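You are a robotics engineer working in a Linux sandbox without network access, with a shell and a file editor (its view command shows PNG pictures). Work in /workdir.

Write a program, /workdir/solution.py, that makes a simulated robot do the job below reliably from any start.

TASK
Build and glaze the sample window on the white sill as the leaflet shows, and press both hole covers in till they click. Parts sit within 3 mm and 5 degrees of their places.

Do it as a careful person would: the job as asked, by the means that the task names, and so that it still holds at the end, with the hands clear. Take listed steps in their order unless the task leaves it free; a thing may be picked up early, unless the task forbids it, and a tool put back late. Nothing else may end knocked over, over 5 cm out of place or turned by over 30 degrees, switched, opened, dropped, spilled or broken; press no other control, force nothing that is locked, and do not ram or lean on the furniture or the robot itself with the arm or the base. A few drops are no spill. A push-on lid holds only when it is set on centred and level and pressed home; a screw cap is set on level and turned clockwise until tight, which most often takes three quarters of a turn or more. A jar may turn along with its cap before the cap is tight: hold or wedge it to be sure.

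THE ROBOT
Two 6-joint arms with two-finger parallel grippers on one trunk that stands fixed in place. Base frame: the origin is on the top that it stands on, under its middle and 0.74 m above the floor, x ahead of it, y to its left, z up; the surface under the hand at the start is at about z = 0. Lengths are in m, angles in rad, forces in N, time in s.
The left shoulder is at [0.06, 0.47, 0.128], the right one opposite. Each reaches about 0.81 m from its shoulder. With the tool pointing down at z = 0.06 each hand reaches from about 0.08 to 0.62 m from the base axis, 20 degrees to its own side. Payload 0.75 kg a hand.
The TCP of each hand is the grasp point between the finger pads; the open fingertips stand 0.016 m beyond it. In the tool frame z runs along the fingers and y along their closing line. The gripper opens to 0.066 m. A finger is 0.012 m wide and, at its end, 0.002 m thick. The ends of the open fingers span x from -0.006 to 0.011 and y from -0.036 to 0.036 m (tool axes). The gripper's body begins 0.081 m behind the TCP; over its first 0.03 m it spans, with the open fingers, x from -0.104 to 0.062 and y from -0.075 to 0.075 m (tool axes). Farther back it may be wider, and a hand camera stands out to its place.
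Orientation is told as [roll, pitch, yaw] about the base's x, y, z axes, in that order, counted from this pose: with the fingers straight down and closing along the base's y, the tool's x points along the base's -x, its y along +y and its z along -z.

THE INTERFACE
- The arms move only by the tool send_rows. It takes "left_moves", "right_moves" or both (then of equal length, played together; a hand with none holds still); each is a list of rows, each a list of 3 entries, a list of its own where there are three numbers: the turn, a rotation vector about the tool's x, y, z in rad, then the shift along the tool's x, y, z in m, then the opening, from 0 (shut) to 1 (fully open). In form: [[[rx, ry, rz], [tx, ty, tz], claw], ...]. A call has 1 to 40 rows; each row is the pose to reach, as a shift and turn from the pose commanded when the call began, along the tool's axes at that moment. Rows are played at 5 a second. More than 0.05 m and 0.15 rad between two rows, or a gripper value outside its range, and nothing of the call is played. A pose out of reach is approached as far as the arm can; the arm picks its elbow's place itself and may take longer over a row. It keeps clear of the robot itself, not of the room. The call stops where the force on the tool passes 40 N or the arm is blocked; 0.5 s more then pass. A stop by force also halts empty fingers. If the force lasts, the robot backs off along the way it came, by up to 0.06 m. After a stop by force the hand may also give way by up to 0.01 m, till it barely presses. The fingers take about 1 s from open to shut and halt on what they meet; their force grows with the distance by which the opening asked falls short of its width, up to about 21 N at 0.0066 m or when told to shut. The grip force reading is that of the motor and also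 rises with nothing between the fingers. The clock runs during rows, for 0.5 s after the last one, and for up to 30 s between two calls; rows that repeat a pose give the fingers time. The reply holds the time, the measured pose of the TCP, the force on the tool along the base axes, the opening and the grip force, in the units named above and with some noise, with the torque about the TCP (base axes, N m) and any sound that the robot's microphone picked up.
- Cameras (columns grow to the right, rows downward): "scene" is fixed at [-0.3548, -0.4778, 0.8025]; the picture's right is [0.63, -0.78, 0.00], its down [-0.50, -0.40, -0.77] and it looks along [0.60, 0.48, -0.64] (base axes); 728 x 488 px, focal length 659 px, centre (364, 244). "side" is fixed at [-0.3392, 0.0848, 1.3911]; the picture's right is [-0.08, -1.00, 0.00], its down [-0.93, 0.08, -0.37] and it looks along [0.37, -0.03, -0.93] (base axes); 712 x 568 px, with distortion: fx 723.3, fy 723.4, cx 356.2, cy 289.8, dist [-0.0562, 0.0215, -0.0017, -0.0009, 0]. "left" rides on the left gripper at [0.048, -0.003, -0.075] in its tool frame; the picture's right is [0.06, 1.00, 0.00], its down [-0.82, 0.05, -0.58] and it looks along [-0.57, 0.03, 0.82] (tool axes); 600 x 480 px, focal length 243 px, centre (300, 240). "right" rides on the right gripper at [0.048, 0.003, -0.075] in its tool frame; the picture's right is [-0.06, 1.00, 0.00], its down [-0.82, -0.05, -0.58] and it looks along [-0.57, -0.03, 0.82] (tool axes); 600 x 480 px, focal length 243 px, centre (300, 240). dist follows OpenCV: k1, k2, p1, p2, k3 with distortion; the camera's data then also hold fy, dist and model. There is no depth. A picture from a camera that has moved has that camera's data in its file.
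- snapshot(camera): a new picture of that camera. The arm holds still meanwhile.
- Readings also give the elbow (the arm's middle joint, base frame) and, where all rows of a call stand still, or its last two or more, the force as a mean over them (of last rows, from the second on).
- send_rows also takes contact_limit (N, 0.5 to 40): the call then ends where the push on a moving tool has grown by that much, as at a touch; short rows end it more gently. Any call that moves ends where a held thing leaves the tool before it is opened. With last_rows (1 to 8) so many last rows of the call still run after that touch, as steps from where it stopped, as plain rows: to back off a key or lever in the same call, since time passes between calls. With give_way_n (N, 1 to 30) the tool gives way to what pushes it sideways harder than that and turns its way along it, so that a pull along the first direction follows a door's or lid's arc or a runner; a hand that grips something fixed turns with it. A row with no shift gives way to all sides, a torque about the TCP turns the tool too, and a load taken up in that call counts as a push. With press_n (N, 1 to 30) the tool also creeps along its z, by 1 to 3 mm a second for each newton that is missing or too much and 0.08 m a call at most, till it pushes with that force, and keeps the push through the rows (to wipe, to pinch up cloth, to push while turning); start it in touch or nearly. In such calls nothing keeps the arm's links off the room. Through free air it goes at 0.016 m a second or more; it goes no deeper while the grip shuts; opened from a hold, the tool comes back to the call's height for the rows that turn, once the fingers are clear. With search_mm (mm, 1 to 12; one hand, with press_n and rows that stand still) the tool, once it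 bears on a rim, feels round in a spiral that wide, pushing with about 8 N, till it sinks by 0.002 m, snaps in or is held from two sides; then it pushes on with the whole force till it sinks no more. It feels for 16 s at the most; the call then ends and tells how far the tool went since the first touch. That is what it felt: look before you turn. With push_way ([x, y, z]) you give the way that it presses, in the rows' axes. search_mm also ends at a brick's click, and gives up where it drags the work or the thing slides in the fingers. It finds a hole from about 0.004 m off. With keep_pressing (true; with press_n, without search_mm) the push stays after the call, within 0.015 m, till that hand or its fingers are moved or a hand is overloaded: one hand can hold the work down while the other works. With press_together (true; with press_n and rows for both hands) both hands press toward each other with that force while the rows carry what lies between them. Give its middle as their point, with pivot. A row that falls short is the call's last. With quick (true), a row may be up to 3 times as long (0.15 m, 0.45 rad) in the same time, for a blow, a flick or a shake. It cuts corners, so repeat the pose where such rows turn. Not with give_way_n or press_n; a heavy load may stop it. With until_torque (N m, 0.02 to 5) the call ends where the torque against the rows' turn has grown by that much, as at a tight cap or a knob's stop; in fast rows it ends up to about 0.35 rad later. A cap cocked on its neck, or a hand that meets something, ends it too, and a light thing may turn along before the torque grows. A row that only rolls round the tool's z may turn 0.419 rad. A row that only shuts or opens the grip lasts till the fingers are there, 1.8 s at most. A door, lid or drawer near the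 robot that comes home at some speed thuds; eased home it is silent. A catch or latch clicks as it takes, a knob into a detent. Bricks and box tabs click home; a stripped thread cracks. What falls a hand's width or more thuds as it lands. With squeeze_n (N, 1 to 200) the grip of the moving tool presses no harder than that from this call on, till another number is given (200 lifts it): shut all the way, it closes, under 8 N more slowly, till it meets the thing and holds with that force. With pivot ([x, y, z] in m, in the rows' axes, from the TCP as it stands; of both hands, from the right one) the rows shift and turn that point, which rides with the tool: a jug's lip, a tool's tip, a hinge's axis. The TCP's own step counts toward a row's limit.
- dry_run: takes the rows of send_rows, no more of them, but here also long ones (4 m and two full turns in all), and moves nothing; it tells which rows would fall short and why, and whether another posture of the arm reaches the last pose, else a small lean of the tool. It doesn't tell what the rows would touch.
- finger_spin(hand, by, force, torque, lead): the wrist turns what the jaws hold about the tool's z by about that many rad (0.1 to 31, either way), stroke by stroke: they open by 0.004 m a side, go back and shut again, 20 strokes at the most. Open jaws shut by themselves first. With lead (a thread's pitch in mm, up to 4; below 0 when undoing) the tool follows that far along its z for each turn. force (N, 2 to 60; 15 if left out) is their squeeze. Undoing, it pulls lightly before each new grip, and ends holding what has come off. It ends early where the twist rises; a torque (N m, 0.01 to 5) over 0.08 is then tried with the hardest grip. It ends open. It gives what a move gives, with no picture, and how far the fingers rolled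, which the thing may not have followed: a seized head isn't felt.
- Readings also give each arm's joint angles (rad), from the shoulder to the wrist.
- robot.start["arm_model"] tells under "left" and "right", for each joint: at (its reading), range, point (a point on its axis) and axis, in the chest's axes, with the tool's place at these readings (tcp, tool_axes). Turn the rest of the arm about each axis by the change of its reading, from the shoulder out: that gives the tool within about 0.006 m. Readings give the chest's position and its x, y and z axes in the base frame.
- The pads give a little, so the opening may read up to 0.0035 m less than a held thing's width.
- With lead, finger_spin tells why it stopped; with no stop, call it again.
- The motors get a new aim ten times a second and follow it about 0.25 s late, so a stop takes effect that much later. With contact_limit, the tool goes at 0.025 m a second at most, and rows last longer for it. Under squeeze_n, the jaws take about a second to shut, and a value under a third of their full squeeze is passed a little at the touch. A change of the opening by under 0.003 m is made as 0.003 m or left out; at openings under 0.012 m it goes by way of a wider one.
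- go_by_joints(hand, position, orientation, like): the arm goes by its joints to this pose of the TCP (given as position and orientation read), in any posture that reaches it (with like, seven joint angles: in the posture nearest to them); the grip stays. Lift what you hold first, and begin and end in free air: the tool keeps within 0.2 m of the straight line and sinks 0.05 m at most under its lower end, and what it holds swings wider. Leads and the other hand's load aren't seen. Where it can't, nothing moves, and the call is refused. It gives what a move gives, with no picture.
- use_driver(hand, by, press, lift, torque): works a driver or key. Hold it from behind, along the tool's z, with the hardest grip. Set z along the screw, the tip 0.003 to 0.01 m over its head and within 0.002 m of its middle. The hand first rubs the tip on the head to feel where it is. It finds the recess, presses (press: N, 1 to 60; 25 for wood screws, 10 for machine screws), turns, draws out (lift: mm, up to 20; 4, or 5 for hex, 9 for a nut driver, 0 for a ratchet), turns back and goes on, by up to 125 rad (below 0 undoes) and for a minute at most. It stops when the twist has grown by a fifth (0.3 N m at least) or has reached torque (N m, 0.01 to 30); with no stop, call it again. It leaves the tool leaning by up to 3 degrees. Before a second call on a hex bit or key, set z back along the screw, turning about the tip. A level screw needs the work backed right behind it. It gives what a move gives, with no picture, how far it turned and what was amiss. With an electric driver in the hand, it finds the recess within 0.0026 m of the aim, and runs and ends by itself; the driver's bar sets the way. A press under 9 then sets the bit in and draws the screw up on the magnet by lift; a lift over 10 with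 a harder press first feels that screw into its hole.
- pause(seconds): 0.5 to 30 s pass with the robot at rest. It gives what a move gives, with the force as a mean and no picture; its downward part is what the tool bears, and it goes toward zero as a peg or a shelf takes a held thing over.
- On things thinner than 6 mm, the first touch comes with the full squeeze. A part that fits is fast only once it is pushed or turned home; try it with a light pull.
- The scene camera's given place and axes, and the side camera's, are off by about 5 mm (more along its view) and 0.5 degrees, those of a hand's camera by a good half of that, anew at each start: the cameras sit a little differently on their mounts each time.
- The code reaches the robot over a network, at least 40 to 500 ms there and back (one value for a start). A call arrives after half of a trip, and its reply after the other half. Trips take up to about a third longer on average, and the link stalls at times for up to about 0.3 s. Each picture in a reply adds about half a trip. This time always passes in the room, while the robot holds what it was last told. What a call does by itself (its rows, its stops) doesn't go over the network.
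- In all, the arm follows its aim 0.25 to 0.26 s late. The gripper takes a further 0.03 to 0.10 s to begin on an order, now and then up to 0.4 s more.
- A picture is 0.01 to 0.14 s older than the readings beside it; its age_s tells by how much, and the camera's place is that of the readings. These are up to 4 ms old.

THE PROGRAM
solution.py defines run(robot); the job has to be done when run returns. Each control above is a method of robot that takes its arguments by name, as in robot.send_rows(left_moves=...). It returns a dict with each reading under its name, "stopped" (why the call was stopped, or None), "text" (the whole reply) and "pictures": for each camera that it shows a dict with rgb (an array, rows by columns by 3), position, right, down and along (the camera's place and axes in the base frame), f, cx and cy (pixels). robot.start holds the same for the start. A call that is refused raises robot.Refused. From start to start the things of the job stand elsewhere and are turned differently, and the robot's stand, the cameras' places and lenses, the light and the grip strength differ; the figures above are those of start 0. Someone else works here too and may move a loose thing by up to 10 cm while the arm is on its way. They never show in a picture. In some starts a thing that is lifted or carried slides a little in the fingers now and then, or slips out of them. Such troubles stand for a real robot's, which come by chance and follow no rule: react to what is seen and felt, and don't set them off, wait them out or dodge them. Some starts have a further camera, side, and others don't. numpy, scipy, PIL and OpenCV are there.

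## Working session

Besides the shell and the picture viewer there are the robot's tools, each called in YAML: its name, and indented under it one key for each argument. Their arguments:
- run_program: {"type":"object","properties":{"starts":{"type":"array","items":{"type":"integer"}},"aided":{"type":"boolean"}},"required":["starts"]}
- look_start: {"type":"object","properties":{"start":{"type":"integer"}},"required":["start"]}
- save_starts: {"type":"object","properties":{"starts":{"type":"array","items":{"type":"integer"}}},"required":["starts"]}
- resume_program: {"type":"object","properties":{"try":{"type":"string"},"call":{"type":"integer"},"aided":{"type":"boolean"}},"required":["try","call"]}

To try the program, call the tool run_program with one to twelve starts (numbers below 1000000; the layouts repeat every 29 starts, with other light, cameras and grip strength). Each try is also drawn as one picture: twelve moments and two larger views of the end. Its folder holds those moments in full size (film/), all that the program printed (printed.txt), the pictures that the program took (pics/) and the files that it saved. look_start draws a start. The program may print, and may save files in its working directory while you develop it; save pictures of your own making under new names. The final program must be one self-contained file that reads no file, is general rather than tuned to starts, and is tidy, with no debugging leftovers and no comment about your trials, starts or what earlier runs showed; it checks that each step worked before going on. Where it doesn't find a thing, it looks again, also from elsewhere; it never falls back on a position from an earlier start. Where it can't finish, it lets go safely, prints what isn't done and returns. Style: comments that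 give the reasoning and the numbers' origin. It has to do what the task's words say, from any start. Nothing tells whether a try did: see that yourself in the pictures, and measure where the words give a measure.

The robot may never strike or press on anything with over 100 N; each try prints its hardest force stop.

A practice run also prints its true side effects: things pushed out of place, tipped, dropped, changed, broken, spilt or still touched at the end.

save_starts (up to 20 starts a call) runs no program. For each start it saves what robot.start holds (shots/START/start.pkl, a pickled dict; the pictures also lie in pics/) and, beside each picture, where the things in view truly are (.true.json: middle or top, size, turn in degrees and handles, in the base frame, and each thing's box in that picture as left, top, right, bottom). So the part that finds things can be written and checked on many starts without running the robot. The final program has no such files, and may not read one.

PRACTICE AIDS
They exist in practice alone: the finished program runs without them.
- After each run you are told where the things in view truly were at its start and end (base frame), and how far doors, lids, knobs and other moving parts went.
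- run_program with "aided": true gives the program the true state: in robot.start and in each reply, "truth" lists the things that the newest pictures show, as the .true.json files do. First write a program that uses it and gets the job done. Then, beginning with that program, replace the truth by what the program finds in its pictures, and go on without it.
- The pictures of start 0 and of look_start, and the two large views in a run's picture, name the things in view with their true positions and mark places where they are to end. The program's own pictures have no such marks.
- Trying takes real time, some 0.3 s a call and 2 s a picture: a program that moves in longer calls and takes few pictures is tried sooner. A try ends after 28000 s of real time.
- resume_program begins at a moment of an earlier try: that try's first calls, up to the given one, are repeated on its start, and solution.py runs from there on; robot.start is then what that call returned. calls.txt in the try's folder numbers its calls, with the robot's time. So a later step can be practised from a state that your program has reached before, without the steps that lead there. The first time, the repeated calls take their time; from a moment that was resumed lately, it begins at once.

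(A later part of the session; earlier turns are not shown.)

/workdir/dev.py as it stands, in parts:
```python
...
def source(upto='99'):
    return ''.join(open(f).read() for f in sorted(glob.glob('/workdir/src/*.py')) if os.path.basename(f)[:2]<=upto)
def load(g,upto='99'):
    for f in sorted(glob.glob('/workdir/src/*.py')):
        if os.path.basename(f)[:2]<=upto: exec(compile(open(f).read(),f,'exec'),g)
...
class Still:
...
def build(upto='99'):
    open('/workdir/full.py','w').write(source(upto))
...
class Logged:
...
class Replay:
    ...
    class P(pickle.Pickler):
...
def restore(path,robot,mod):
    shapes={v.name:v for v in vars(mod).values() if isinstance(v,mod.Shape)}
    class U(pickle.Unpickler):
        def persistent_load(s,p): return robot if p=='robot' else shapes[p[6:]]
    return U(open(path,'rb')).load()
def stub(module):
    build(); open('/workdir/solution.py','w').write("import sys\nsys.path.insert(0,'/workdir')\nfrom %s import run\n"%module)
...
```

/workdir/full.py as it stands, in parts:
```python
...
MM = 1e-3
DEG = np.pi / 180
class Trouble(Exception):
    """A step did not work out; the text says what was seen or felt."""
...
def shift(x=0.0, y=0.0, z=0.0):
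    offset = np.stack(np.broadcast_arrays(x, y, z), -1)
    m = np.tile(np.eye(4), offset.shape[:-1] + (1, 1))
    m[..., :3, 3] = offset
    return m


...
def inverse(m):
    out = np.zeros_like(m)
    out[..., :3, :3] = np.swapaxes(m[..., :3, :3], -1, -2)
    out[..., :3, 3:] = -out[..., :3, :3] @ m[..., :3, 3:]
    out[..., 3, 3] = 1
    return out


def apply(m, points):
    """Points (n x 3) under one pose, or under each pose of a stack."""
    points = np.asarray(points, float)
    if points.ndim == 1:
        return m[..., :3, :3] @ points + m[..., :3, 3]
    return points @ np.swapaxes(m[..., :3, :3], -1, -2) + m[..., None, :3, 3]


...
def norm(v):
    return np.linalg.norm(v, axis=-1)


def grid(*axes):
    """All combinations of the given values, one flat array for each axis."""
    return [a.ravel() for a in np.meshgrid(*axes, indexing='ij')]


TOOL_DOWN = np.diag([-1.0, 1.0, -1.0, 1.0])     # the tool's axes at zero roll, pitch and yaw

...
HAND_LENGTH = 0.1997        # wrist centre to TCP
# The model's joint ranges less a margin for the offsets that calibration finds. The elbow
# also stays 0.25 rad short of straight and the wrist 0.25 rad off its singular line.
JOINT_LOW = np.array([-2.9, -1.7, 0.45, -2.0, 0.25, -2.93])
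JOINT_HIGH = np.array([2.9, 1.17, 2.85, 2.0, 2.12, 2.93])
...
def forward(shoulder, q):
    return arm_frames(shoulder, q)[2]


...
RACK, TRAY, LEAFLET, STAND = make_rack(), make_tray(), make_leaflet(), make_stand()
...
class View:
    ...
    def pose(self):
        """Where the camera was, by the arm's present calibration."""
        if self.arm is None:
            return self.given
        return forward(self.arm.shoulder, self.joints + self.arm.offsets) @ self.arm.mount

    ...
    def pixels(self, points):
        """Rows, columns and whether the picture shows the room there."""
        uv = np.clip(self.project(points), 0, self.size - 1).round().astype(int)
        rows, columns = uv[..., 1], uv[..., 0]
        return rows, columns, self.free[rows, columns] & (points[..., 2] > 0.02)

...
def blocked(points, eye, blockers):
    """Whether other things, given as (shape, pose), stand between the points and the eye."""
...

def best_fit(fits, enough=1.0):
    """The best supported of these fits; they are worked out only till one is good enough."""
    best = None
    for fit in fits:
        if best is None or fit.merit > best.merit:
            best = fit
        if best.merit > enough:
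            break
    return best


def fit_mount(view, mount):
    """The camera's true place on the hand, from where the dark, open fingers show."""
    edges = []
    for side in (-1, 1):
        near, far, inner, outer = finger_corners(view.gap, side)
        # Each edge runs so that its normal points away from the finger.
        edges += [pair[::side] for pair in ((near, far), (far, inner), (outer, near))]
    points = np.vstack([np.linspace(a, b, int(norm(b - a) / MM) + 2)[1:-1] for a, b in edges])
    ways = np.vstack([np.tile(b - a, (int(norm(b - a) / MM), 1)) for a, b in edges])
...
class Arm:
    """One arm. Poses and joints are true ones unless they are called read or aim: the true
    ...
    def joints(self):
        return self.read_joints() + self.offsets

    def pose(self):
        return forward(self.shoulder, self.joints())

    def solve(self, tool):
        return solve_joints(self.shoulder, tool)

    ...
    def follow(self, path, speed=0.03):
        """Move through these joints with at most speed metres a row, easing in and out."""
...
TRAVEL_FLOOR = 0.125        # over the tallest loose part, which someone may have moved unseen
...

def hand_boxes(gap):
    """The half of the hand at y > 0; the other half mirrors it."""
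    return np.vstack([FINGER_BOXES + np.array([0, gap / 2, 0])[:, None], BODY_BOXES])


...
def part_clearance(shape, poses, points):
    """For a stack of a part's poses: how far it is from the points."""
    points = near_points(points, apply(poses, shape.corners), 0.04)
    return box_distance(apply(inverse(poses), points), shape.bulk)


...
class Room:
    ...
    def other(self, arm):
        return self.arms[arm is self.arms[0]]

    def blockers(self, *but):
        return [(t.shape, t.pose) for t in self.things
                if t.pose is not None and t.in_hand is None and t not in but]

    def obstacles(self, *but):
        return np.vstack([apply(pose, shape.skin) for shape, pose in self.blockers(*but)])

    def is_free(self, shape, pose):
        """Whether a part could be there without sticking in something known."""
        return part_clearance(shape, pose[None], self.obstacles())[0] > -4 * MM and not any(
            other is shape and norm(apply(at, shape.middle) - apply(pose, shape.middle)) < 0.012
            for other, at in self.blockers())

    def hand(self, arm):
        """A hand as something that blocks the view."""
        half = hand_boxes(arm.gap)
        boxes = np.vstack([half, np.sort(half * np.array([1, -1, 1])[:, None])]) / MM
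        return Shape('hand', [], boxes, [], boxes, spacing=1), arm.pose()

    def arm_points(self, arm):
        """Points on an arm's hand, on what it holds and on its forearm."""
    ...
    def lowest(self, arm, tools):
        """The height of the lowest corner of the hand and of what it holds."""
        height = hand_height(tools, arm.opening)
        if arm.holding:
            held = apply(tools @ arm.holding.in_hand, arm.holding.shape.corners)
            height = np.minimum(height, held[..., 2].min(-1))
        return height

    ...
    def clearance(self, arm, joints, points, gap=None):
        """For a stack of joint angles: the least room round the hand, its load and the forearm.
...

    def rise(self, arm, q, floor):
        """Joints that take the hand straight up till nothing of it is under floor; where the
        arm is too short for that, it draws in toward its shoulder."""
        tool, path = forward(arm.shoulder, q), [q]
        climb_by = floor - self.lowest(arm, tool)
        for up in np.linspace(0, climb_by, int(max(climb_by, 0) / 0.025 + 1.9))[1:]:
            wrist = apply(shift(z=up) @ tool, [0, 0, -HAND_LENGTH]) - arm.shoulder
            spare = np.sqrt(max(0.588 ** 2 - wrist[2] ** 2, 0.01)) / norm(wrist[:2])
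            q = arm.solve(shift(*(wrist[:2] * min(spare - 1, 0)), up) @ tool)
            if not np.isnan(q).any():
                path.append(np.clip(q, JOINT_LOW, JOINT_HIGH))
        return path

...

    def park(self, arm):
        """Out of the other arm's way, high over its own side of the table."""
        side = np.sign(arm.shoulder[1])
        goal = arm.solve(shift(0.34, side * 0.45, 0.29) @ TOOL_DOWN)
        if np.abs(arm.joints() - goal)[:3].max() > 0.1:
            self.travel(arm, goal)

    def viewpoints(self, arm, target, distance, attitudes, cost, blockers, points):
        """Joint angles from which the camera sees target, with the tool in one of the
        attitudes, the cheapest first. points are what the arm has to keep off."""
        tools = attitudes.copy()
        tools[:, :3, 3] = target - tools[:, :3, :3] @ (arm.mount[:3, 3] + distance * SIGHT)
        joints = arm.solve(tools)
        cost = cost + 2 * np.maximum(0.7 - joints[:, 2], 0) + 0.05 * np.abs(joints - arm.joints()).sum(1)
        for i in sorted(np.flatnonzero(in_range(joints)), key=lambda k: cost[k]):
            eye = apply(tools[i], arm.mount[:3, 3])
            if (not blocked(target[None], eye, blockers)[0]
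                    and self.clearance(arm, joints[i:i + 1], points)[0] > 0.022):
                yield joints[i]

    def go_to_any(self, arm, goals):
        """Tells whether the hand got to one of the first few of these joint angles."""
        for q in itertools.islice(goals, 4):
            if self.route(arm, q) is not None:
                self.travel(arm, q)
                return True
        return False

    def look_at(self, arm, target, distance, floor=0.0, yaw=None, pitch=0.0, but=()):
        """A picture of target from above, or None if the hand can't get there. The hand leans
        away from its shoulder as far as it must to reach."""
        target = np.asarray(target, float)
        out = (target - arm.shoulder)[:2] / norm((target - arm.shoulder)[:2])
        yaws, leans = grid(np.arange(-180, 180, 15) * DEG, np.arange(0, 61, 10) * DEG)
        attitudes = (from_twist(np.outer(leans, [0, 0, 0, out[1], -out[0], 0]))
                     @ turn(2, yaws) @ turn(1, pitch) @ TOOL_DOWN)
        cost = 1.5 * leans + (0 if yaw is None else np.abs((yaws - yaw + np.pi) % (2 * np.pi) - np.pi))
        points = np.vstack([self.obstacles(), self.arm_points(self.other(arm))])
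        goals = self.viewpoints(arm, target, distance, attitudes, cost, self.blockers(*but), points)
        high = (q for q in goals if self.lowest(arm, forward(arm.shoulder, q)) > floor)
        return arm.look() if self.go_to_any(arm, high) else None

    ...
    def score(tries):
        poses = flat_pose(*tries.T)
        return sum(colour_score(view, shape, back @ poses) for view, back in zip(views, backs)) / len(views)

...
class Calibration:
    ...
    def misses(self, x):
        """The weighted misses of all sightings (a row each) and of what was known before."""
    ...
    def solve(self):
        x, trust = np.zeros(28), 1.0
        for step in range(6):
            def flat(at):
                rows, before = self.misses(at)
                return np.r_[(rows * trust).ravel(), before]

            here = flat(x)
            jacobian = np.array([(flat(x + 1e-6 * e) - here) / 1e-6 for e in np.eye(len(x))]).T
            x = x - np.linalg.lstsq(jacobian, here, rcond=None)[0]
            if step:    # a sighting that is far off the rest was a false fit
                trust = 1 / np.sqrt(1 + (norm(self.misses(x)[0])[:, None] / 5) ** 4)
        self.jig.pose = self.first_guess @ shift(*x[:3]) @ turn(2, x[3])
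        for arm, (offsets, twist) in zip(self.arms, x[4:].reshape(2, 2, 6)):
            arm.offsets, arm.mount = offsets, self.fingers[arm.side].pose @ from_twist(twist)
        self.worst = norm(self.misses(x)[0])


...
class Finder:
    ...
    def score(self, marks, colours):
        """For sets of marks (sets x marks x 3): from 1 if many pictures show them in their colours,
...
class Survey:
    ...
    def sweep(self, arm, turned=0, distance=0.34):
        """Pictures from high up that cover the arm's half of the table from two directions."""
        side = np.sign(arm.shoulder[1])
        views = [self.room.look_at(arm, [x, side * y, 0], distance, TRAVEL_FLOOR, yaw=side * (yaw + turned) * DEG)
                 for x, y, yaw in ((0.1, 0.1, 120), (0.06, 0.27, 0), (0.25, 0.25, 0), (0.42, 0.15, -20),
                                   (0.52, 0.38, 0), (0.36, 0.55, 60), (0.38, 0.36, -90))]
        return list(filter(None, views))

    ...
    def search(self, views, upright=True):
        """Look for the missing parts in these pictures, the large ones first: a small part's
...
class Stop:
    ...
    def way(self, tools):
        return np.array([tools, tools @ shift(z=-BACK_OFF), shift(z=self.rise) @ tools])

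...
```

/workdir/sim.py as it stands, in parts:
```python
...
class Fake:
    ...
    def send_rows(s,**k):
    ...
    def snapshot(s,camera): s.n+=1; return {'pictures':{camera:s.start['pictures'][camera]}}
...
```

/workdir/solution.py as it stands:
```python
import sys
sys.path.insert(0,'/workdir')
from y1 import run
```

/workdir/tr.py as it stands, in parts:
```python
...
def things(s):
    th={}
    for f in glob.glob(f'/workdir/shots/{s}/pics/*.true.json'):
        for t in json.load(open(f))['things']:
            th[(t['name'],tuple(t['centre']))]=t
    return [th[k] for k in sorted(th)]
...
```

View /workdir/v/w.png

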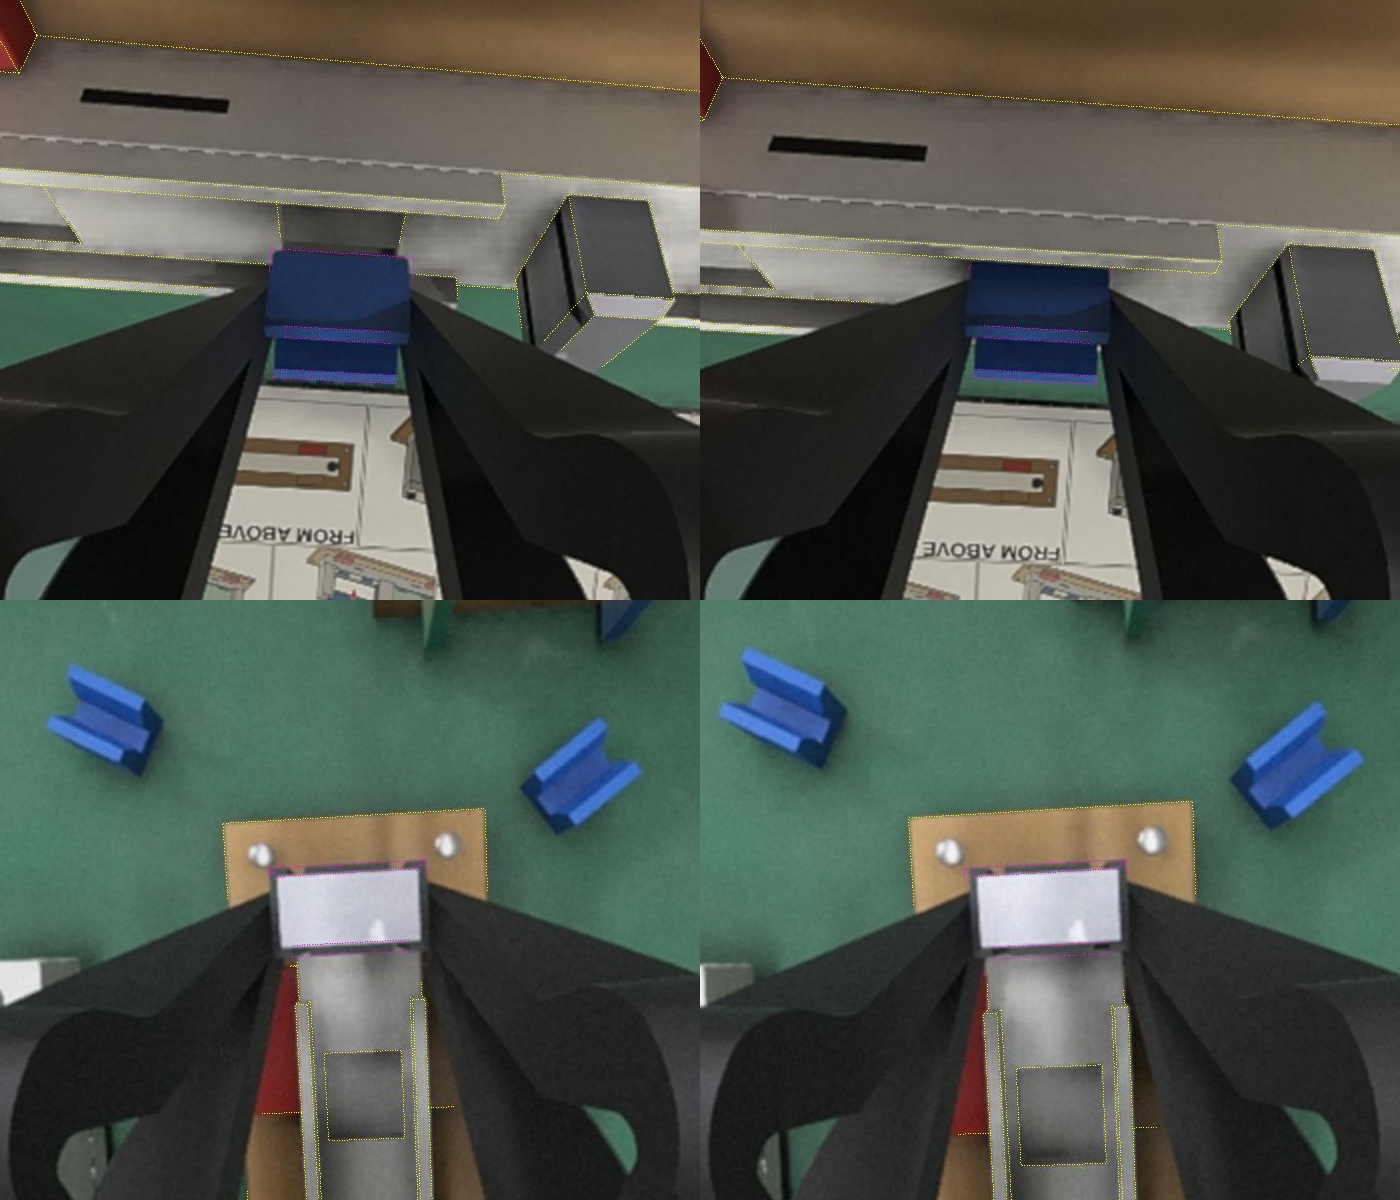

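```bash
cd /workdir; grep -A26 "^111 PLAN" runs/024_start2/spy.txt | grep -E "AT|truth" | sed 's/.*slid/slid/' | cut -c1-200; sed -n '/^192 PLAN/,/^  203/p' runs/024_start5/spy.txt | cut -c1-200;  sed -n '/^54 PLAN/,/^  63/p' runs/024_start2/spy.txt | cut -c1-200
```

```text
slid [0.4 -0.6 0.6] AT [0.3 -1.6 58.6 -1.4 -0.4 -0.3] TRUE [ 7 -2 58] t1
slid [-0.1 -0.1 -0.5] AT [-0.1 -0.7 32.6 0.6 -0.0 -0.1] TRUE [ 7 -2 31] t1
slid [-0.2 0.2 -0.3] AT [0.2 0.1 14.8 0.2 -0.1 0.2] TRUE [ 6 -2 13] t0
slid [0.1 -0.1 -0.2] AT [-0.1 -0.4 0.7 0.1 0.3 -0.0] TRUE [0 0 0] t0
  truth [0.291, 0.148, 0.043] yaw 90.0 tilt 0 [0.02, 0.066]
192 PLAN setting block 3 left from [431. 107.  10.] tilt -30/-30 w 26 pad [0.0 5.5 13.0] cost 2.4 direct (0s, t=189)
  193 l to [448. 129.  75.]  
  194 _loose settin 0.85/89 [0.5 0.6 0.4 -0.1 0.1 -0.0] 
  195 l dz -29.1 miss [-0.7 -0.5 -1.0] rot [-0.2 0.1 -0.3] Fz 4  
  196 l dz -11.2 miss [-0.6 0.5 0.6] rot [0.1 -0.2 0.0] Fz 5  
  197 l dz -9.3 miss [0.8 0.2 -0.1] rot [0.0 -0.1 0.2] Fz 5  
  198 _loose settin 0.87/98 [-0.1 0.4 -0.5 -0.0 0.1 -0.2] 
  200 grip 0.0 -> 25.1 moved [-1.4 0.0 -0.8] 
  201 l dz 15.0 miss [-0.7 -0.3 -1.8] rot [-0.1 0.2 -0.1] Fz -7  
  202 l to [336. -83. 100.]  
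  203 held window 0.79/931 [-0.5 0.1 0.3] settin 0.84/70 [0.7 0.1 -1.2 0.0 0.9 -0.1] slid [0.7 -1.2 0.9] AT [1.0 -0.1 41.7 -0.3 0.8 0.2] TRUE [ 3  0 41] t0
54 PLAN left spigot right from [  79. -218.   24.] tilt 30/30 w 28 pad [0.0 0.0 30.0] cost 1.5 direct (0s, t=93)
  55 r to [  63. -192.   79.]  
  56 _loose spigot 0.56/57 [0.1 -1.9 -0.0 -0.1 -0.0 2.6] 
  57 r dz -20.3 miss [1.1 2.0 1.4] rot [0.3 -0.4 -0.6] Fz 5  
  58 r dz -13.5 miss [-0.7 0.0 0.6] rot [0.1 -0.2 -0.1] Fz 4  
  59 r dz -9.3 miss [-0.0 0.7 0.9] rot [0.0 -0.1 0.0] Fz 4  
  60 _loose spigot 0.67/84 [0.6 -0.3 -0.0 0.0 -0.0 -0.4] 
  62 grip 0.0 -> 27.0 moved [0.1 -0.3 -0.1] 
  63 r dz 15.0 miss [-1.3 -1.1 0.2] rot [0.1 0.3 -0.1] Fz -8  
```

```bash
cd /workdir; cat > z1.py <<'EOF'
# trial of the robot's own search, from a part that rests on the rim
import dev,full,sys,json,numpy as np
from full import *
def run(robot):
    robot=dev.Logged(robot,n=0,limit=40,seconds=400)
    side=json.load(open('/workdir/z1.json'))
    def tell(r,name):
        print(r.get('stopped'),'|',r['text'].split('\n')[-1][:600] if 0 else [l for l in r['text'].split('\n') if not l.startswith(('left_','right_','time','chest','left joints','right joints'))]); print('  t',r['time'],r[side+'_position'],r[side+'_orientation'],r[side+'_contact_force'])
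        r=robot.snapshot(camera=side); print('  ',[(t['centre'],t['tilt']) for t in r['truth'] if t['name']==name and t['centre'][2]>.03])
    name={'left':'blue setting block','right':'frame spigot'}[side]
    r=robot.start; print(r[side+'_position'],r[side+'_contact_force'])
    R=Rotation.from_euler('xyz',r[side+'_orientation']).as_matrix()@TOOL_DOWN[:3,:3]; down=-R[2]
    still=[[0,0,0],[0,0,0],0.0]
    tell(robot.send_rows(**{side+'_moves':[still]}),name)
    tell(robot.send_rows(**{side+'_moves':[still]*3},press_n=8,search_mm=5,push_way=down.tolist()),name)
    tell(robot.send_rows(**{side+'_moves':[still]*3}),name)
    tell(robot.send_rows(**{side+'_moves':[[[0,0,0],(-down*.01*k).tolist(),0.0] for k in (1,2,3)]}),name)
EOF
echo '"left"' > z1.json; python -c "import dev; dev.stub('z1')"; sed -n 205,209p runs/024_start5/calls.txt
```

```text
205 300.5 s snapshot
206 301.6 s send_rows
207 302.8 s send_rows
208 302.9 s snapshot
209 304.3 s send_rows
```

resume_program:
  try: "024_start5"
  call: 207
  aided: true

```text
start 5: the program ran to its end; ended at 320 s after 8 calls; force stops 0; side effects: sw block3 is still touched; picture: runs/025_start5/film.png
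truly, at the start (base frame, m): frame spigot middle [0.28, -0.116, 0.023], turned -44.0 degrees; white window stile middle [0.301, -0.341, 0.052], turned -5.0 degrees; frame spigot middle [0.125, -0.221, 0.023], turned -159.0 degrees; white window mullion middle [0.125, -0.321, 0.052], turned -80.0 degrees; frame spigot middle [0.425, -0.079, 0.023], turned -130.0 degrees; white window stile middle [0.429, -0.366, 0.052], turned 23.0 degrees; blue setting block middle [0.055, 0.283, 0.009], turned 139.0 degrees; blue setting block middle [0.549, 0.275, 0.009], turned -95.0 degrees; blue setting block middle [0.429, 0.108, 0.009], turned -31.0 degrees; blue setting block middle [0.268, -0.012, 0.009], turned -41.0 degrees; green tinted pane middle [0.371, 0.315, 0.055], turned -90.0 degrees; blue tinted pane middle [0.431, 0.315, 0.055], turned -90.0 degrees; white head rail middle [0.197, 0.046, 0.019], turned -87.0 degrees; black hole cover middle [0.539, -0.327, 0.008], turned -151.0 degrees; black hole cover middle [0.361, -0.334, 0.008], turned -104.0 degrees; leaflet middle [0.617, -0.012, 0.133], turned -91.0 degrees
truly, at the end (base frame, m): frame spigot middle [0.341, -0.03, 0.043], turned 90.0 degrees; white window stile middle [0.301, -0.341, 0.052], turned -5.0 degrees; frame spigot middle [0.341, -0.208, 0.043], turned -90.0 degrees; white window mullion middle [0.125, -0.321, 0.052], turned -80.0 degrees; frame spigot middle [0.341, 0.148, 0.043], turned -90.0 degrees; white window stile middle [0.429, -0.366, 0.052], turned 23.0 degrees; blue setting block middle [0.341, 0.096, 0.044], turned 90.0 degrees; blue setting block middle [0.341, 0.022, 0.044], turned -90.0 degrees; blue setting block middle [0.34, -0.081, 0.065], turned 89.0 degrees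; blue setting block middle [0.268, -0.012, 0.009], turned -41.0 degrees; green tinted pane middle [0.371, 0.315, 0.055], turned -90.0 degrees; blue tinted pane middle [0.431, 0.315, 0.055], turned -90.0 degrees; white head rail middle [0.197, 0.046, 0.019], turned -87.0 degrees; black hole cover middle [0.539, -0.327, 0.008], turned -151.0 degrees; black hole cover middle [0.361, -0.334, 0.008], turned -104.0 degrees; leaflet middle [0.617, -0.012, 0.133], turned -91.0 degrees
[0.3384, -0.0799, 0.063] [1.0, -6.8, 11.9]
None | []
  t 303.6 [0.3384, -0.0799, 0.063] [0.0, -0.548, 0.009] [-0.4, -5.5, 11.9]
   [([0.341, 0.096, 0.044], 0), ([0.341, 0.022, 0.044], 0), ([0.344, -0.083, 0.049], 2)]
stopped in row 3 (left hand): it sank and bears again, or is held from two sides; the commanded pose is now the measured one | ['the left tool went since the first touch: [-0.0014, 0.0008, -0.0046]', 'stopped in row 3 (left hand): it sank and bears again, or is held from two sides; the commanded pose is now the measured one']
  t 316.8 [0.3372, -0.0792, 0.0583] [0.007, -0.551, -0.009] [-4.7, 16.2, -2.1]
   [([0.341, 0.096, 0.044], 0), ([0.341, 0.022, 0.044], 0), ([0.342, -0.083, 0.047], 16)]
None | []
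  t 318.2 [0.3371, -0.0792, 0.0583] [0.007, -0.551, -0.007] [1.9, -10.1, 2.4]
   [([0.341, 0.096, 0.044], 0), ([0.341, 0.022, 0.044], 0), ([0.342, -0.083, 0.047], 16)]
None | []
  t 319.6 [0.3354, -0.078, 0.0752] [0.028, -0.55, -0.021] [-0.4, 2.0, -5.7]
   [([0.341, 0.096, 0.044], 0), ([0.341, 0.022, 0.044], 0), ([0.34, -0.081, 0.064], 16)]
```

```bash
cd /workdir; cp -r src old/src_024; python - <<'EOF'
import re
def sub(f,a,b,n=1):
    p='/workdir/src/'+f+'.py'; s=open(p).read(); assert s.count(a)>=1,(f,a); open(p,'w').write(s.replace(a,b) if n==0 else s.replace(a,b,n))
def between(f,a,b,new):
    p='/workdir/src/'+f+'.py'; s=open(p).read(); i=s.index(a); j=s.index(b,i) if b else len(s); open(p,'w').write(s[:i]+new+s[j:])
open('/workdir/ed.py','w').write('''def sub(f,a,b,n=1):
    p='/workdir/src/'+f+'.py'; s=open(p).read(); assert s.count(a)>=1,(f,a); open(p,'w').write(s.replace(a,b) if n==0 else s.replace(a,b,n))
def between(f,a,b,new):
    p='/workdir/src/'+f+'.py'; s=open(p).read(); i=s.index(a); j=s.index(b,i) if b else len(s); open(p,'w').write(s[:i]+new+s[j:])
''')
sub('10_geom','''TOOL_DOWN = ''','''def best_of(options, score, enough=np.inf):
    """The best option and its score; the options are worked out only till one is good enough."""
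    best, most = None, -np.inf
    for option in options:
        value = score(option)
        if value > most:
            best, most = option, value
        if most >= enough:
            break
    return best, most


TOOL_DOWN = ''')
sub('10_geom','''also stays 0.25 rad short of straight and the wrist 0.25 rad off its singular line.
JOINT_LOW = np.array([-2.9, -1.7,''','''also stays 0.25 rad short of straight and the wrist 0.25 rad off its singular line, and the
# shoulder does not lean so far back that the arm folds onto its own foot.
JOINT_LOW = np.array([-2.9, -0.9,''')
between('30_vision','def best_fit(','def fit_mount','''def best_fit(fits, enough=1.0):
    return best_of(fits, lambda fit: fit.merit, enough)[0]


''')
between('50_room','    def is_free(','    def hand(self','''    def is_free(self, shape, pose):
        """Whether a part could be there without sticking in something known."""
        middles = [apply(at, other.middle) for other, at in self.blockers()]
        return part_clearance(shape, pose[None], np.vstack([self.obstacles(), middles]))[0] > -4 * MM

''')
between('50_room','    def rise(self','    def park(self','''    def leeway(self, arm, vias, points):
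        """The least room along a way, apart from where it only widens from a tight end."""
        path = densely(vias, 0.04)
        gone = np.r_[0, np.cumsum(np.abs(np.diff(path, axis=0)).max(1))]
        room = self.clearance(arm, path, points)
        widening = np.minimum(room[0] + 0.04 * gone, room[-1] + 0.04 * (gone[-1] - gone)) - 0.004
        return room[room < widening].min(initial=1.0)

    def rise(self, arm, q, floor, slant):
        """Joints that take the hand up, and aside by slant for each metre up, till nothing of it
        is under floor. Where the arm is too short for that, it draws in toward its shoulder."""
        tool, path = forward(arm.shoulder, q), [q]
        climb_by = floor - self.lowest(arm, tool)
        for up in np.linspace(0, climb_by, int(max(climb_by, 0) / 0.025 + 1.9))[1:]:
            raised = shift(*slant * up, up) @ tool
            wrist = apply(raised, [0, 0, -HAND_LENGTH]) - arm.shoulder
            spare = np.sqrt(max(0.588 ** 2 - wrist[2] ** 2, 0.01)) / norm(wrist[:2])
            q = arm.solve(shift(*(wrist[:2] * min(spare - 1, 0))) @ raised)
            if not np.isnan(q).any():
                path.append(np.clip(q, JOINT_LOW, JOINT_HIGH))
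        return path

    def way_up(self, arm, q, floor, points):
        """The steepest way up to floor that is clear."""
        ways = (self.rise(arm, q, floor, slant) for slant in SLANTS)
        return best_of(ways, lambda way: self.leeway(arm, way + way[::-1], points), WIDE_BERTH)[0]

    def routes(self, arm, start, goal, points):
        """Ways from start to goal, the shorter ones first."""
        ends = forward(arm.shoulder, np.array([start, goal]))
        if norm(ends[0, :2, 3] - ends[1, :2, 3]) < 0.09 or self.lowest(arm, ends).min() > TRAVEL_FLOOR:
            yield [start, goal]
        climbs = []
        for floor in TRAVEL_FLOOR + np.array([0.005, 0.04, 0.075, 0.11, 0.16]):
            climbs.append((self.way_up(arm, start, floor, points), self.way_up(arm, goal, floor, points)[::-1]))
            yield climbs[-1][0] + climbs[-1][1]
        for (up, down), share in itertools.product(climbs, (None, 0, 1)):
            # By way of a posture 0.35 m out and high over everything; the tool rolls before,
            # on or after that stretch.
            a, b = up[-1].copy(), down[0].copy()
            a[1:5] = b[1:5] = [-0.15, 1.35, 0, 1.94]
            if share is not None:
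                a[5] = b[5] = a[5] * share + b[5] * (1 - share)
            yield up + [a, b] + down

    def route(self, arm, goal):
        """The first route that keeps a wide berth, else the widest; None if all are too tight."""
        if np.isnan(goal).any():
            return None
        points = np.vstack([self.obstacles(), self.arm_points(self.other(arm))])
        vias, room = best_of(self.routes(arm, arm.joints(), goal, points),
                             lambda way: self.leeway(arm, way, points), WIDE_BERTH)
        return vias if room > 4 * MM else None

    def travel(self, arm, goal, route=None):
        """Take the hand to these joint angles."""
        route = route or self.route(arm, goal)
        if route is None:
            raise Trouble(f'no free way for the {arm.side} hand')
        stopped = arm.follow(route[1:])
        if stopped and re.search('force|blocked', stopped):
            # The way it came is the only one known to be free.
            path = densely(route, 0.03)
            at = norm(path - arm.joints()).argmin()
            arm.follow(path[max(at - 8, 0):at + 1][::-1])
        if stopped and (stopped != 'out of reach' or np.abs(arm.joints() - goal).max() > 0.05):
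            raise Trouble(stopped)

''')
between('50_room','    def go_to_any(','    def look_at(','''    def go_to_any(self, arm, goals):
        """Tells whether the hand got to one of the first few of these joint angles."""
        for q in itertools.islice(goals, 4):
            route = self.route(arm, q)
            if route:
                try:
                    self.travel(arm, q, route)
                    return True
                except Trouble as trouble:
                    print(f'The {arm.side} hand did not get to its viewpoint: {trouble}')
                    return False
        return False

''')
sub('50_room','''SIGHT = ''','''WIDE_BERTH = 0.018          # three times what a fast hand strays from its path
SLANTS = [np.zeros(2)] + [drift * np.array([np.cos(a), np.sin(a)])
                          for drift in (0.3, 0.7) for a in np.arange(8) * np.pi / 4]
SIGHT = ''')
sub('50_room','''def hand_boxes(gap):''','''def densely(vias, step):
    """Joint angles along the way through vias, at most step apart."""
    return np.vstack([np.linspace(a, b, int(np.abs(b - a).max() / step) + 2) for a, b in zip(vias, vias[1:])])


def hand_boxes(gap):''')
sub('50_room','np.arange(0, 61, 10) * DEG)','np.arange(-30, 61, 10) * DEG)')
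sub('50_room','cost = 1.5 * leans + (0','cost = 1.5 * np.abs(leans) + (0')
sub('50_room','''leans
        away from its shoulder as far as it must to reach."""''','''leans
        away from its shoulder, or toward it, as far as it must to reach."""''')
sub('50_room','cost = cost + 2 * np.maximum(0.7 - joints[:, 2], 0) + 0.05 * np.abs(joints - arm.joints()).sum(1)',
 '''cost = (cost + 2 * np.maximum(0.7 - joints[:, 2], 0) + 2 * np.maximum(-0.4 - joints[:, 1], 0)
                + 0.05 * np.abs(joints - arm.joints()).sum(1))''')
sub('60_calib','''        self.worst = norm(self.misses(x)[0])
''','')
EOF
cat > r1.py <<'EOF'
import sys,glob,dev,time
dev.build()
import full
from full import *
for f in sorted(glob.glob('/tmp/rt/*.pkl')):
    room,arm,goal=dev.restore(f,dev.Still(None),full)
    points = np.vstack([room.obstacles(), room.arm_points(room.other(arm))])
    t=time.time(); r=room.route(arm,goal); print(f,'%.1fs'%(time.time()-t),r and (len(r),room.leeway(arm,r,points)))
EOF
python r1.py; python g1.py 024_start3; ls runs/*/survey.pkl
```

```text
/tmp/rt/024_start1_243.pkl 0.1s (10, np.float64(0.018851804264665817))
/tmp/rt/024_start2_281.pkl 0.1s (6, np.float64(1.0))
/tmp/rt/024_start5_357.pkl 0.1s (9, np.float64(0.06620011234050938))
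/tmp/rt/024_start6_106.pkl 0.1s (5, np.float64(0.02059983180648861))
/tmp/rt/024_start6_115.pkl 0.1s (5, np.float64(0.023458059065172843))
3 13s 0 sti 5,-2/-0 mul 4,-0/1 med [ 2.  -0.3  0.9] leaf [0. 2.] tray [ 0.17 -0.26]
runs/008_start0/survey.pkl
runs/008_start1/survey.pkl
runs/008_start12/survey.pkl
runs/008_start20/survey.pkl
runs/008_start27/survey.pkl
runs/008_start9/survey.pkl
runs/024_start3/survey.pkl
```

```bash
cd /workdir; cat > cv.py <<'EOF'
# coverage of the table by the sweep's viewpoints
import dev,sys; dev.build()
import full,tr
from full import *
s=dev.restore('runs/024_start3/survey.pkl',None,full); room=s.room; proto={a.side:[v for v in s.views if v.arm is a][-1] for a in room.arms}
for t in room.things:
    if not t.fixed or t.shape in (RACK,TRAY): t.pose=None
Q={}
for a in room.arms:
    Q[a.side]=a.solve(shift(0.34,np.sign(a.shoulder[1])*.45,.29)@TOOL_DOWN)
Arm.joints=lambda a:Q[a.side]
import copy
def look(a):
    v=copy.copy(proto[a.side]); v.joints=Q[a.side]-a.offsets; print('   ',a.side,(a.pose()[:3,3]*1e3).round(),Q[a.side].round(1)); return v
Arm.look=look
def travel(r,a,q,route=None): Q[a.side]=q
Room.travel=travel
xs,ys=np.arange(.62,-.06,-.02),np.arange(.58,-.59,-.02); P=np.stack(grid(xs,ys,[.02]),1)
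def show(views):
    n=0
    for v in views:
        c=apply(inverse(v.pose),P); n=n+(v.pixels(c)[2]&(norm(c)<.48)&~blocked(P,v.pose[:3,3],[(LEAFLET,s.leaflet.pose),(STAND,np.eye(4))]))
    n=n.reshape(len(xs),len(ys)); parts=np.array([t['centre'][:2] for k in range(29) for t in tr.things(k) if t['name'] in dev.NAMES])
    m=cKDTree(parts).query(P[:,:2])[0].reshape(n.shape)<.03
    for x,row,mm in zip(xs,n,m): print('%5.2f '%x+''.join(str(min(k,9)) if b else ' .'[int(k>1)] for k,b in zip(row,mm)))
if __name__=='__main__':
  for tu,d in ((0,.34),(90,.3),(-60,.3))[:int(sys.argv[1])]:
    views=[]
    for a in room.arms: room.park(room.other(a)); views+=s.sweep(a,tu,d)
    show(views)
EOF
python cv.py 1
```

```text
    left [107.  77. 257.] [-1.5  0.1  1.3  0.   1.7  2.7]
    left [ 37. 230. 254.] [-1.7 -0.3  1.8 -0.   1.8 -1.7]
    left [399. 161. 257.] [-0.7  0.4  0.9  0.   1.8 -0.5]
    left [497. 385. 257.] [-0.2  0.3  1.   0.   1.8 -0.2]
    left [344. 532. 257.] [ 0.2 -0.2  1.7  0.   1.6 -0.8]
    left [385. 383. 257.] [-0.3 -0.1  1.6  0.   1.7  1.3]
    right [110. -79. 251.] [ 1.4  0.1  1.3  0.   1.7 -2.7]
    right [  37. -228.  248.] [ 1.7 -0.3  1.8  0.   1.8  1.7]
    right [ 227. -252.  251.] [ 0.9 -0.3  1.8  0.   1.6  0.9]
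    right [ 398. -158.  251.] [0.7 0.4 1.  0.  1.8 0.5]
    right [ 497. -382.  251.] [0.2 0.3 1.1 0.  1.8 0.2]
    right [ 258. -509.  227.] [-0.1 -0.9  2.3 -0.1  1.2  2.8]
    right [ 382. -383.  251.] [ 0.3 -0.1  1.6  0.   1.6 -1.3]
 0.62     ........... 0000                       ...........     
 0.60     .....333..2100000                .      ..........     
 0.58    ......443..210 00                 ....   222223....     
 0.56    .......4.32210                    ....   222333....     
 0.54    .......4443210                    .223222223333..321    
 0.52   ........44433100                   .4432223444333.331    
 0.50   ..34...444.33200 000          00  04444433344.44..... ...
 0.48 . .234..4444.33200000000 000    0000044444444444...........
 0.46 ....24..444333330000000000000000000005444444444444.44......
 0.44 .......44443333333333344432222222345555444444445554444222..
 0.42 .......4443333333333444443222222234555544444555554444322222
 0.40 ........44.2222.222233333322222223334443334444455444.3.2222
 0.38      ..33222223333334433332....223334.54445554443333..11111
 0.36       .33222233333334443332...22.333.55444555544333.2211   
 0.34    11 2211  .44....4....333...22.335.665.5666643222221122. 
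 0.32   111 2211 .333.4.............33.....65555655553222332222..
 0.30   111 2112..333333..345........33456.5444455554444..32222..
 0.28       2122.223.22233333333..3333334544444454444444432.222..
 0.26       12222222....22333233.21112234444443344344444322222...
 0.24        2222222222222222222211111223344333343444433322222...
 0.22 111    1222222212222.2111122111222233333333.44.333.22222...
 0.20 111   111222222212222211112211122.222333322.33333.22222....
 0.18  1     1122222221 222111111221222222233322.2333332.22...221
 0.16          222222211 22111111123222222223222.3333332......221
 0.14       .  .2222222  .21111122232222222233322.333332......21 
 0.12         ..22223332222122223344433211112222233333...    .   
 0.10         ...3333332222.2222244444222.22.222233333...        
 0.08          ..333333322..222224.44422222.22222333333.         
 0.06           ..33333222..222233....3222222222233333.          
 0.04           ....222.22...223.     ..22222222222333.          
 0.02           ........22...223.     .....2222222.22..          
-0.00            ...............       ..2222.22222222           
-0.02            ...............       ..3222.....2222           
-0.04             ..............       .222..........            
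```

```bash
cd /workdir; python - <<'EOF'
from ed import *
between('70_survey','        views = [self.room.look_at(arm, [x, side * y, 0]','        return list(filter','''        views = [self.room.look_at(arm, [x, side * y, 0], distance, TRAVEL_FLOOR, yaw=side * (yaw + turned) * DEG,
                                   but=self.room.things)
                 for x, y, yaw in ((0.1, 0.1, 120), (0.05, 0.28, 0), (0.22, 0.27, 0), (0.42, 0.15, -20),
                                   (0.52, 0.38, 0), (0.32, 0.46, -30), (0.38, 0.36, -90))]
''')
EOF
python cv.py 1
```

```text
    left [107.  77. 257.] [-1.5  0.1  1.3  0.   1.7  2.7]
    left [ 24. 240. 254.] [-1.7 -0.3  1.8 -0.   1.8 -1.7]
    left [197. 275. 257.] [-1.  -0.4  1.9  0.   1.7 -1. ]
    left [399. 161. 257.] [-0.7  0.4  0.9  0.   1.8 -0.5]
    left [497. 385. 257.] [-0.2  0.3  1.   0.   1.8 -0.2]
    left [302. 476. 257.] [ 0.  -0.4  1.9  0.   1.7  0.5]
    left [385. 383. 257.] [-0.3 -0.1  1.6  0.   1.7  1.3]
    right [110. -79. 251.] [ 1.4  0.1  1.3  0.   1.7 -2.7]
    right [  25. -238.  247.] [ 1.7 -0.3  1.8  0.   1.8  1.7]
    right [ 197. -272.  251.] [ 1.  -0.4  1.9  0.   1.6  1. ]
    right [ 398. -158.  251.] [0.7 0.4 1.  0.  1.8 0.5]
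    right [ 497. -382.  251.] [0.2 0.3 1.1 0.  1.8 0.2]
    right [ 301. -473.  251.] [-0.  -0.4  1.9  0.   1.6 -0.5]
    right [ 382. -383.  251.] [ 0.3 -0.1  1.6  0.   1.6 -1.3]
 0.62     ........... 0000                       ...........     
 0.60     .....332..2100000                .      ..........     
 0.58     .....443..210 00                 ....   223334....     
 0.56     ......4.33310                    ....   333444.....    
 0.54     ......4444320                    .222112334444..432    
 0.52     ......44444200                   .3321223444444.442    
 0.50     34...445.55400 000          00  03444544455.44.....    
 0.48    134..5555.55400000000 000    0000044455555555.......    
 0.46 .  .24..555555550000000000000000000005455555555555.54..   .
 0.44 .. ....55555555555444454432222222345555455555555555544211..
 0.42 .......5555555555444555443222222234455544555555555544322222
 0.40 ........55.4444.333344333322222223334443333444455554.3.2222
 0.38      ..34444444444445533332....223333.54444454444433..11111
 0.36       .33444444444445443332...22.333.55444444544443.2211   
 0.34    11 2223...44....5....332...22.334.465.5554444322221111  
 0.32 ..111 2222..544.5.............33.....55555544443322221111  
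 0.30 ..222.2222..555554..445........44345.4444444554432..21222..
 0.28 ......3344.445.44455554443..4444434533445554444433333.222..
 0.26 ......34444444....44555343.32223334345554444344444443222...
 0.24  ......4444444444444444333322222333355444443444444433222.. 
 0.22 111....4444444434444.4322233222332233444443.44.444.33222   
 0.20 111  .334444444434444332222322232.223444433.44444.33321    
 0.18  1    .3444444443.444332222332332222334433.3444444.32   111
 0.16       ...444444433.43322222234322222234333.4444443...   111
 0.14       ....3444444...22222222453222222224433.444432...   11 
 0.12         ..33345554432222333356543222222344455544...        
 0.10         ...4444552222.2222244444222.21 222454444...        
 0.08          ..333333322..222223.44322222.22222333333.         
 0.06           ..33333222..222233....3222222222233333.          
 0.04           ....222.22...223.     ..22222222222333.          
 0.02           ........22...223.     .....2222222.22..          
-0.00            ...............       ..2222.22222222           
-0.02            ...............       ..3222.....2222           
-0.04             ..............       .222..........            
```

```bash
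cd /workdir; grep -A42 "PLAN left hole cover" runs/024_start2/spy.txt | cut -c1-190 | sed 's/held window/h/' | tail -34
```

```text
  536 l dz 15.0 miss [-0.2 -1.4 1.6] rot [-0.3 -0.0 -0.0] Fz -6  
  537 l to [281. 148. 222.]  
  538 h 0.77/485 [-0.5 -0.6 0.7] hole c 0.91/29 [-0.3 -0.0 0.3 0.0 -1.0 0.0] slid [-0.3 0.3 -1.0] AT [-3.5 -2.1 37.9 -0.3 0.1 -0.5] TRUE [ 0 -2 38] t2
  539 l dz -16.8 miss [1.2 -0.4 0.0] rot [-0.3 -0.1 -0.0] Fz 5  
  540 h 0.74/433 [-0.2 -0.7 0.5] hole c 0.96/29 [-0.0 -0.0 0.1 -0.0 -0.6 0.0] slid [-0.0 0.1 -0.6] AT [1.1 -0.1 21.0 -0.1 -0.6 -0.1] TRUE [ 5 -1 21] t1
  541 l dz -8.1 miss [-0.1 -0.0 0.4] rot [-0.0 -0.2 0.2] Fz 5  
  542 l dz -15.4 miss [1.8 0.1 4.0] rot [-0.2 -0.6 0.3] Fz 15  
  543 h 0.79/490 [1.4 -0.4 0.3] hole c 0.99/28 [0.1 0.0 -0.1 0.0 -0.0 0.0] slid [0.1 -0.1 -0.0] AT [0.2 -0.2 2.4 -0.2 -1.3 0.5] TRUE [5 0 2] t2
  544 l dz -7.4 miss [1.4 -0.3 7.1] rot [-0.4 -0.9 -0.4] Fz 17  
  545 h 0.76/483 [2.7 -0.3 0.4] hole c 0.99/28 [0.0 0.0 -0.0 -0.0 0.0 0.0] slid [0.0 -0.0 0.0] AT [0.1 -0.4 1.9 -0.4 -1.3 -0.3] TRUE [7 0 2] t2
  547 grip 32.8 -> 32.7 moved [-0.2 -0.0 0.5] 
  548 l dz 43.8 miss [-0.7 -0.5 -1.6] rot [-0.1 0.0 -0.3] Fz -6  
  549 seated window 0.81/563 [-0.4 -0.6 0.7] hole c 0.96/27 [0.3 -0.0 2.0 -0.0 0.0 -0.0] 
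  551 grip 0.0 -> 0.0 moved [-0.1 0.4 0.5] 
  553 l dz -17.5 miss [1.0 -0.1 0.3] rot [-0.0 0.0 0.1] Fz 6  
  554 l dz -11.3 miss [0.7 0.5 2.8] rot [0.1 -0.1 0.3] Fz 5  
  555 l dz -11.8 miss [0.7 -0.6 2.0] rot [0.0 -0.4 0.2] Fz 15  
  556 l dz -5.0 miss [0.5 -0.6 5.0] rot [-0.6 -0.6 0.0] Fz 16  
  557 l dz -8.0 miss [0.3 -0.7 7.5] rot [-0.9 -0.7 -0.1] Fz 16  
  558 l dz -10.5 miss [1.2 0.1 10.1] rot [-1.1 -0.8 -0.0] Fz 20 heard=snap 
  559 l dz 38.9 miss [-0.3 0.3 -2.8] rot [-0.1 -0.1 -0.1] Fz -5  
  truth [0.292, 0.148, 0.168] yaw 54.0 tilt 0 [0.16, 0.176]
575 PLAN right hole cover right from [ 241. -388.    9.] tilt 0/0 w 21 pad [0.0 0.0 14.0] cost 0.5 direct (2s, t=561)
  576 l to [344. 450. 289.]  
  577 r to [ 247. -386.   74.]  
  578 _loose hole c 0.77/17 [0.7 -0.7 -0.0 -0.0 -0.0 0.1] 
  579 r dz -25.2 miss [-2.0 1.6 -0.6] rot [0.3 0.0 -0.3] Fz 3  
  580 r dz -13.4 miss [0.1 0.1 -0.6] rot [0.0 -0.0 -0.1] Fz 5  
  581 r dz -9.4 miss [-0.7 0.3 0.6] rot [0.1 -0.1 -0.0] Fz 6  
  582 _loose hole c 0.77/34 [0.5 -0.0 -0.5 0.0 -0.0 -0.5] 
  584 grip 0.0 -> 19.4 moved [-0.3 0.3 -1.1] 
  585 r dz 15.0 miss [0.2 0.2 -0.6] rot [-0.1 0.2 0.1] Fz -8  
  586 r to [ 286. -211.  221.]  
  587 h 0.69/536 [-0.2 0.2 0.9] hole c 0.92/23 [-0.5 -0.0 0.5 -0.0 -0.1 0.0] slid [-0.5 0.5 -0.1] AT [-1.1 -4.8 37.2 -0.5 -0.3 -0.5] TRUE [-5 -5 39] t0
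```

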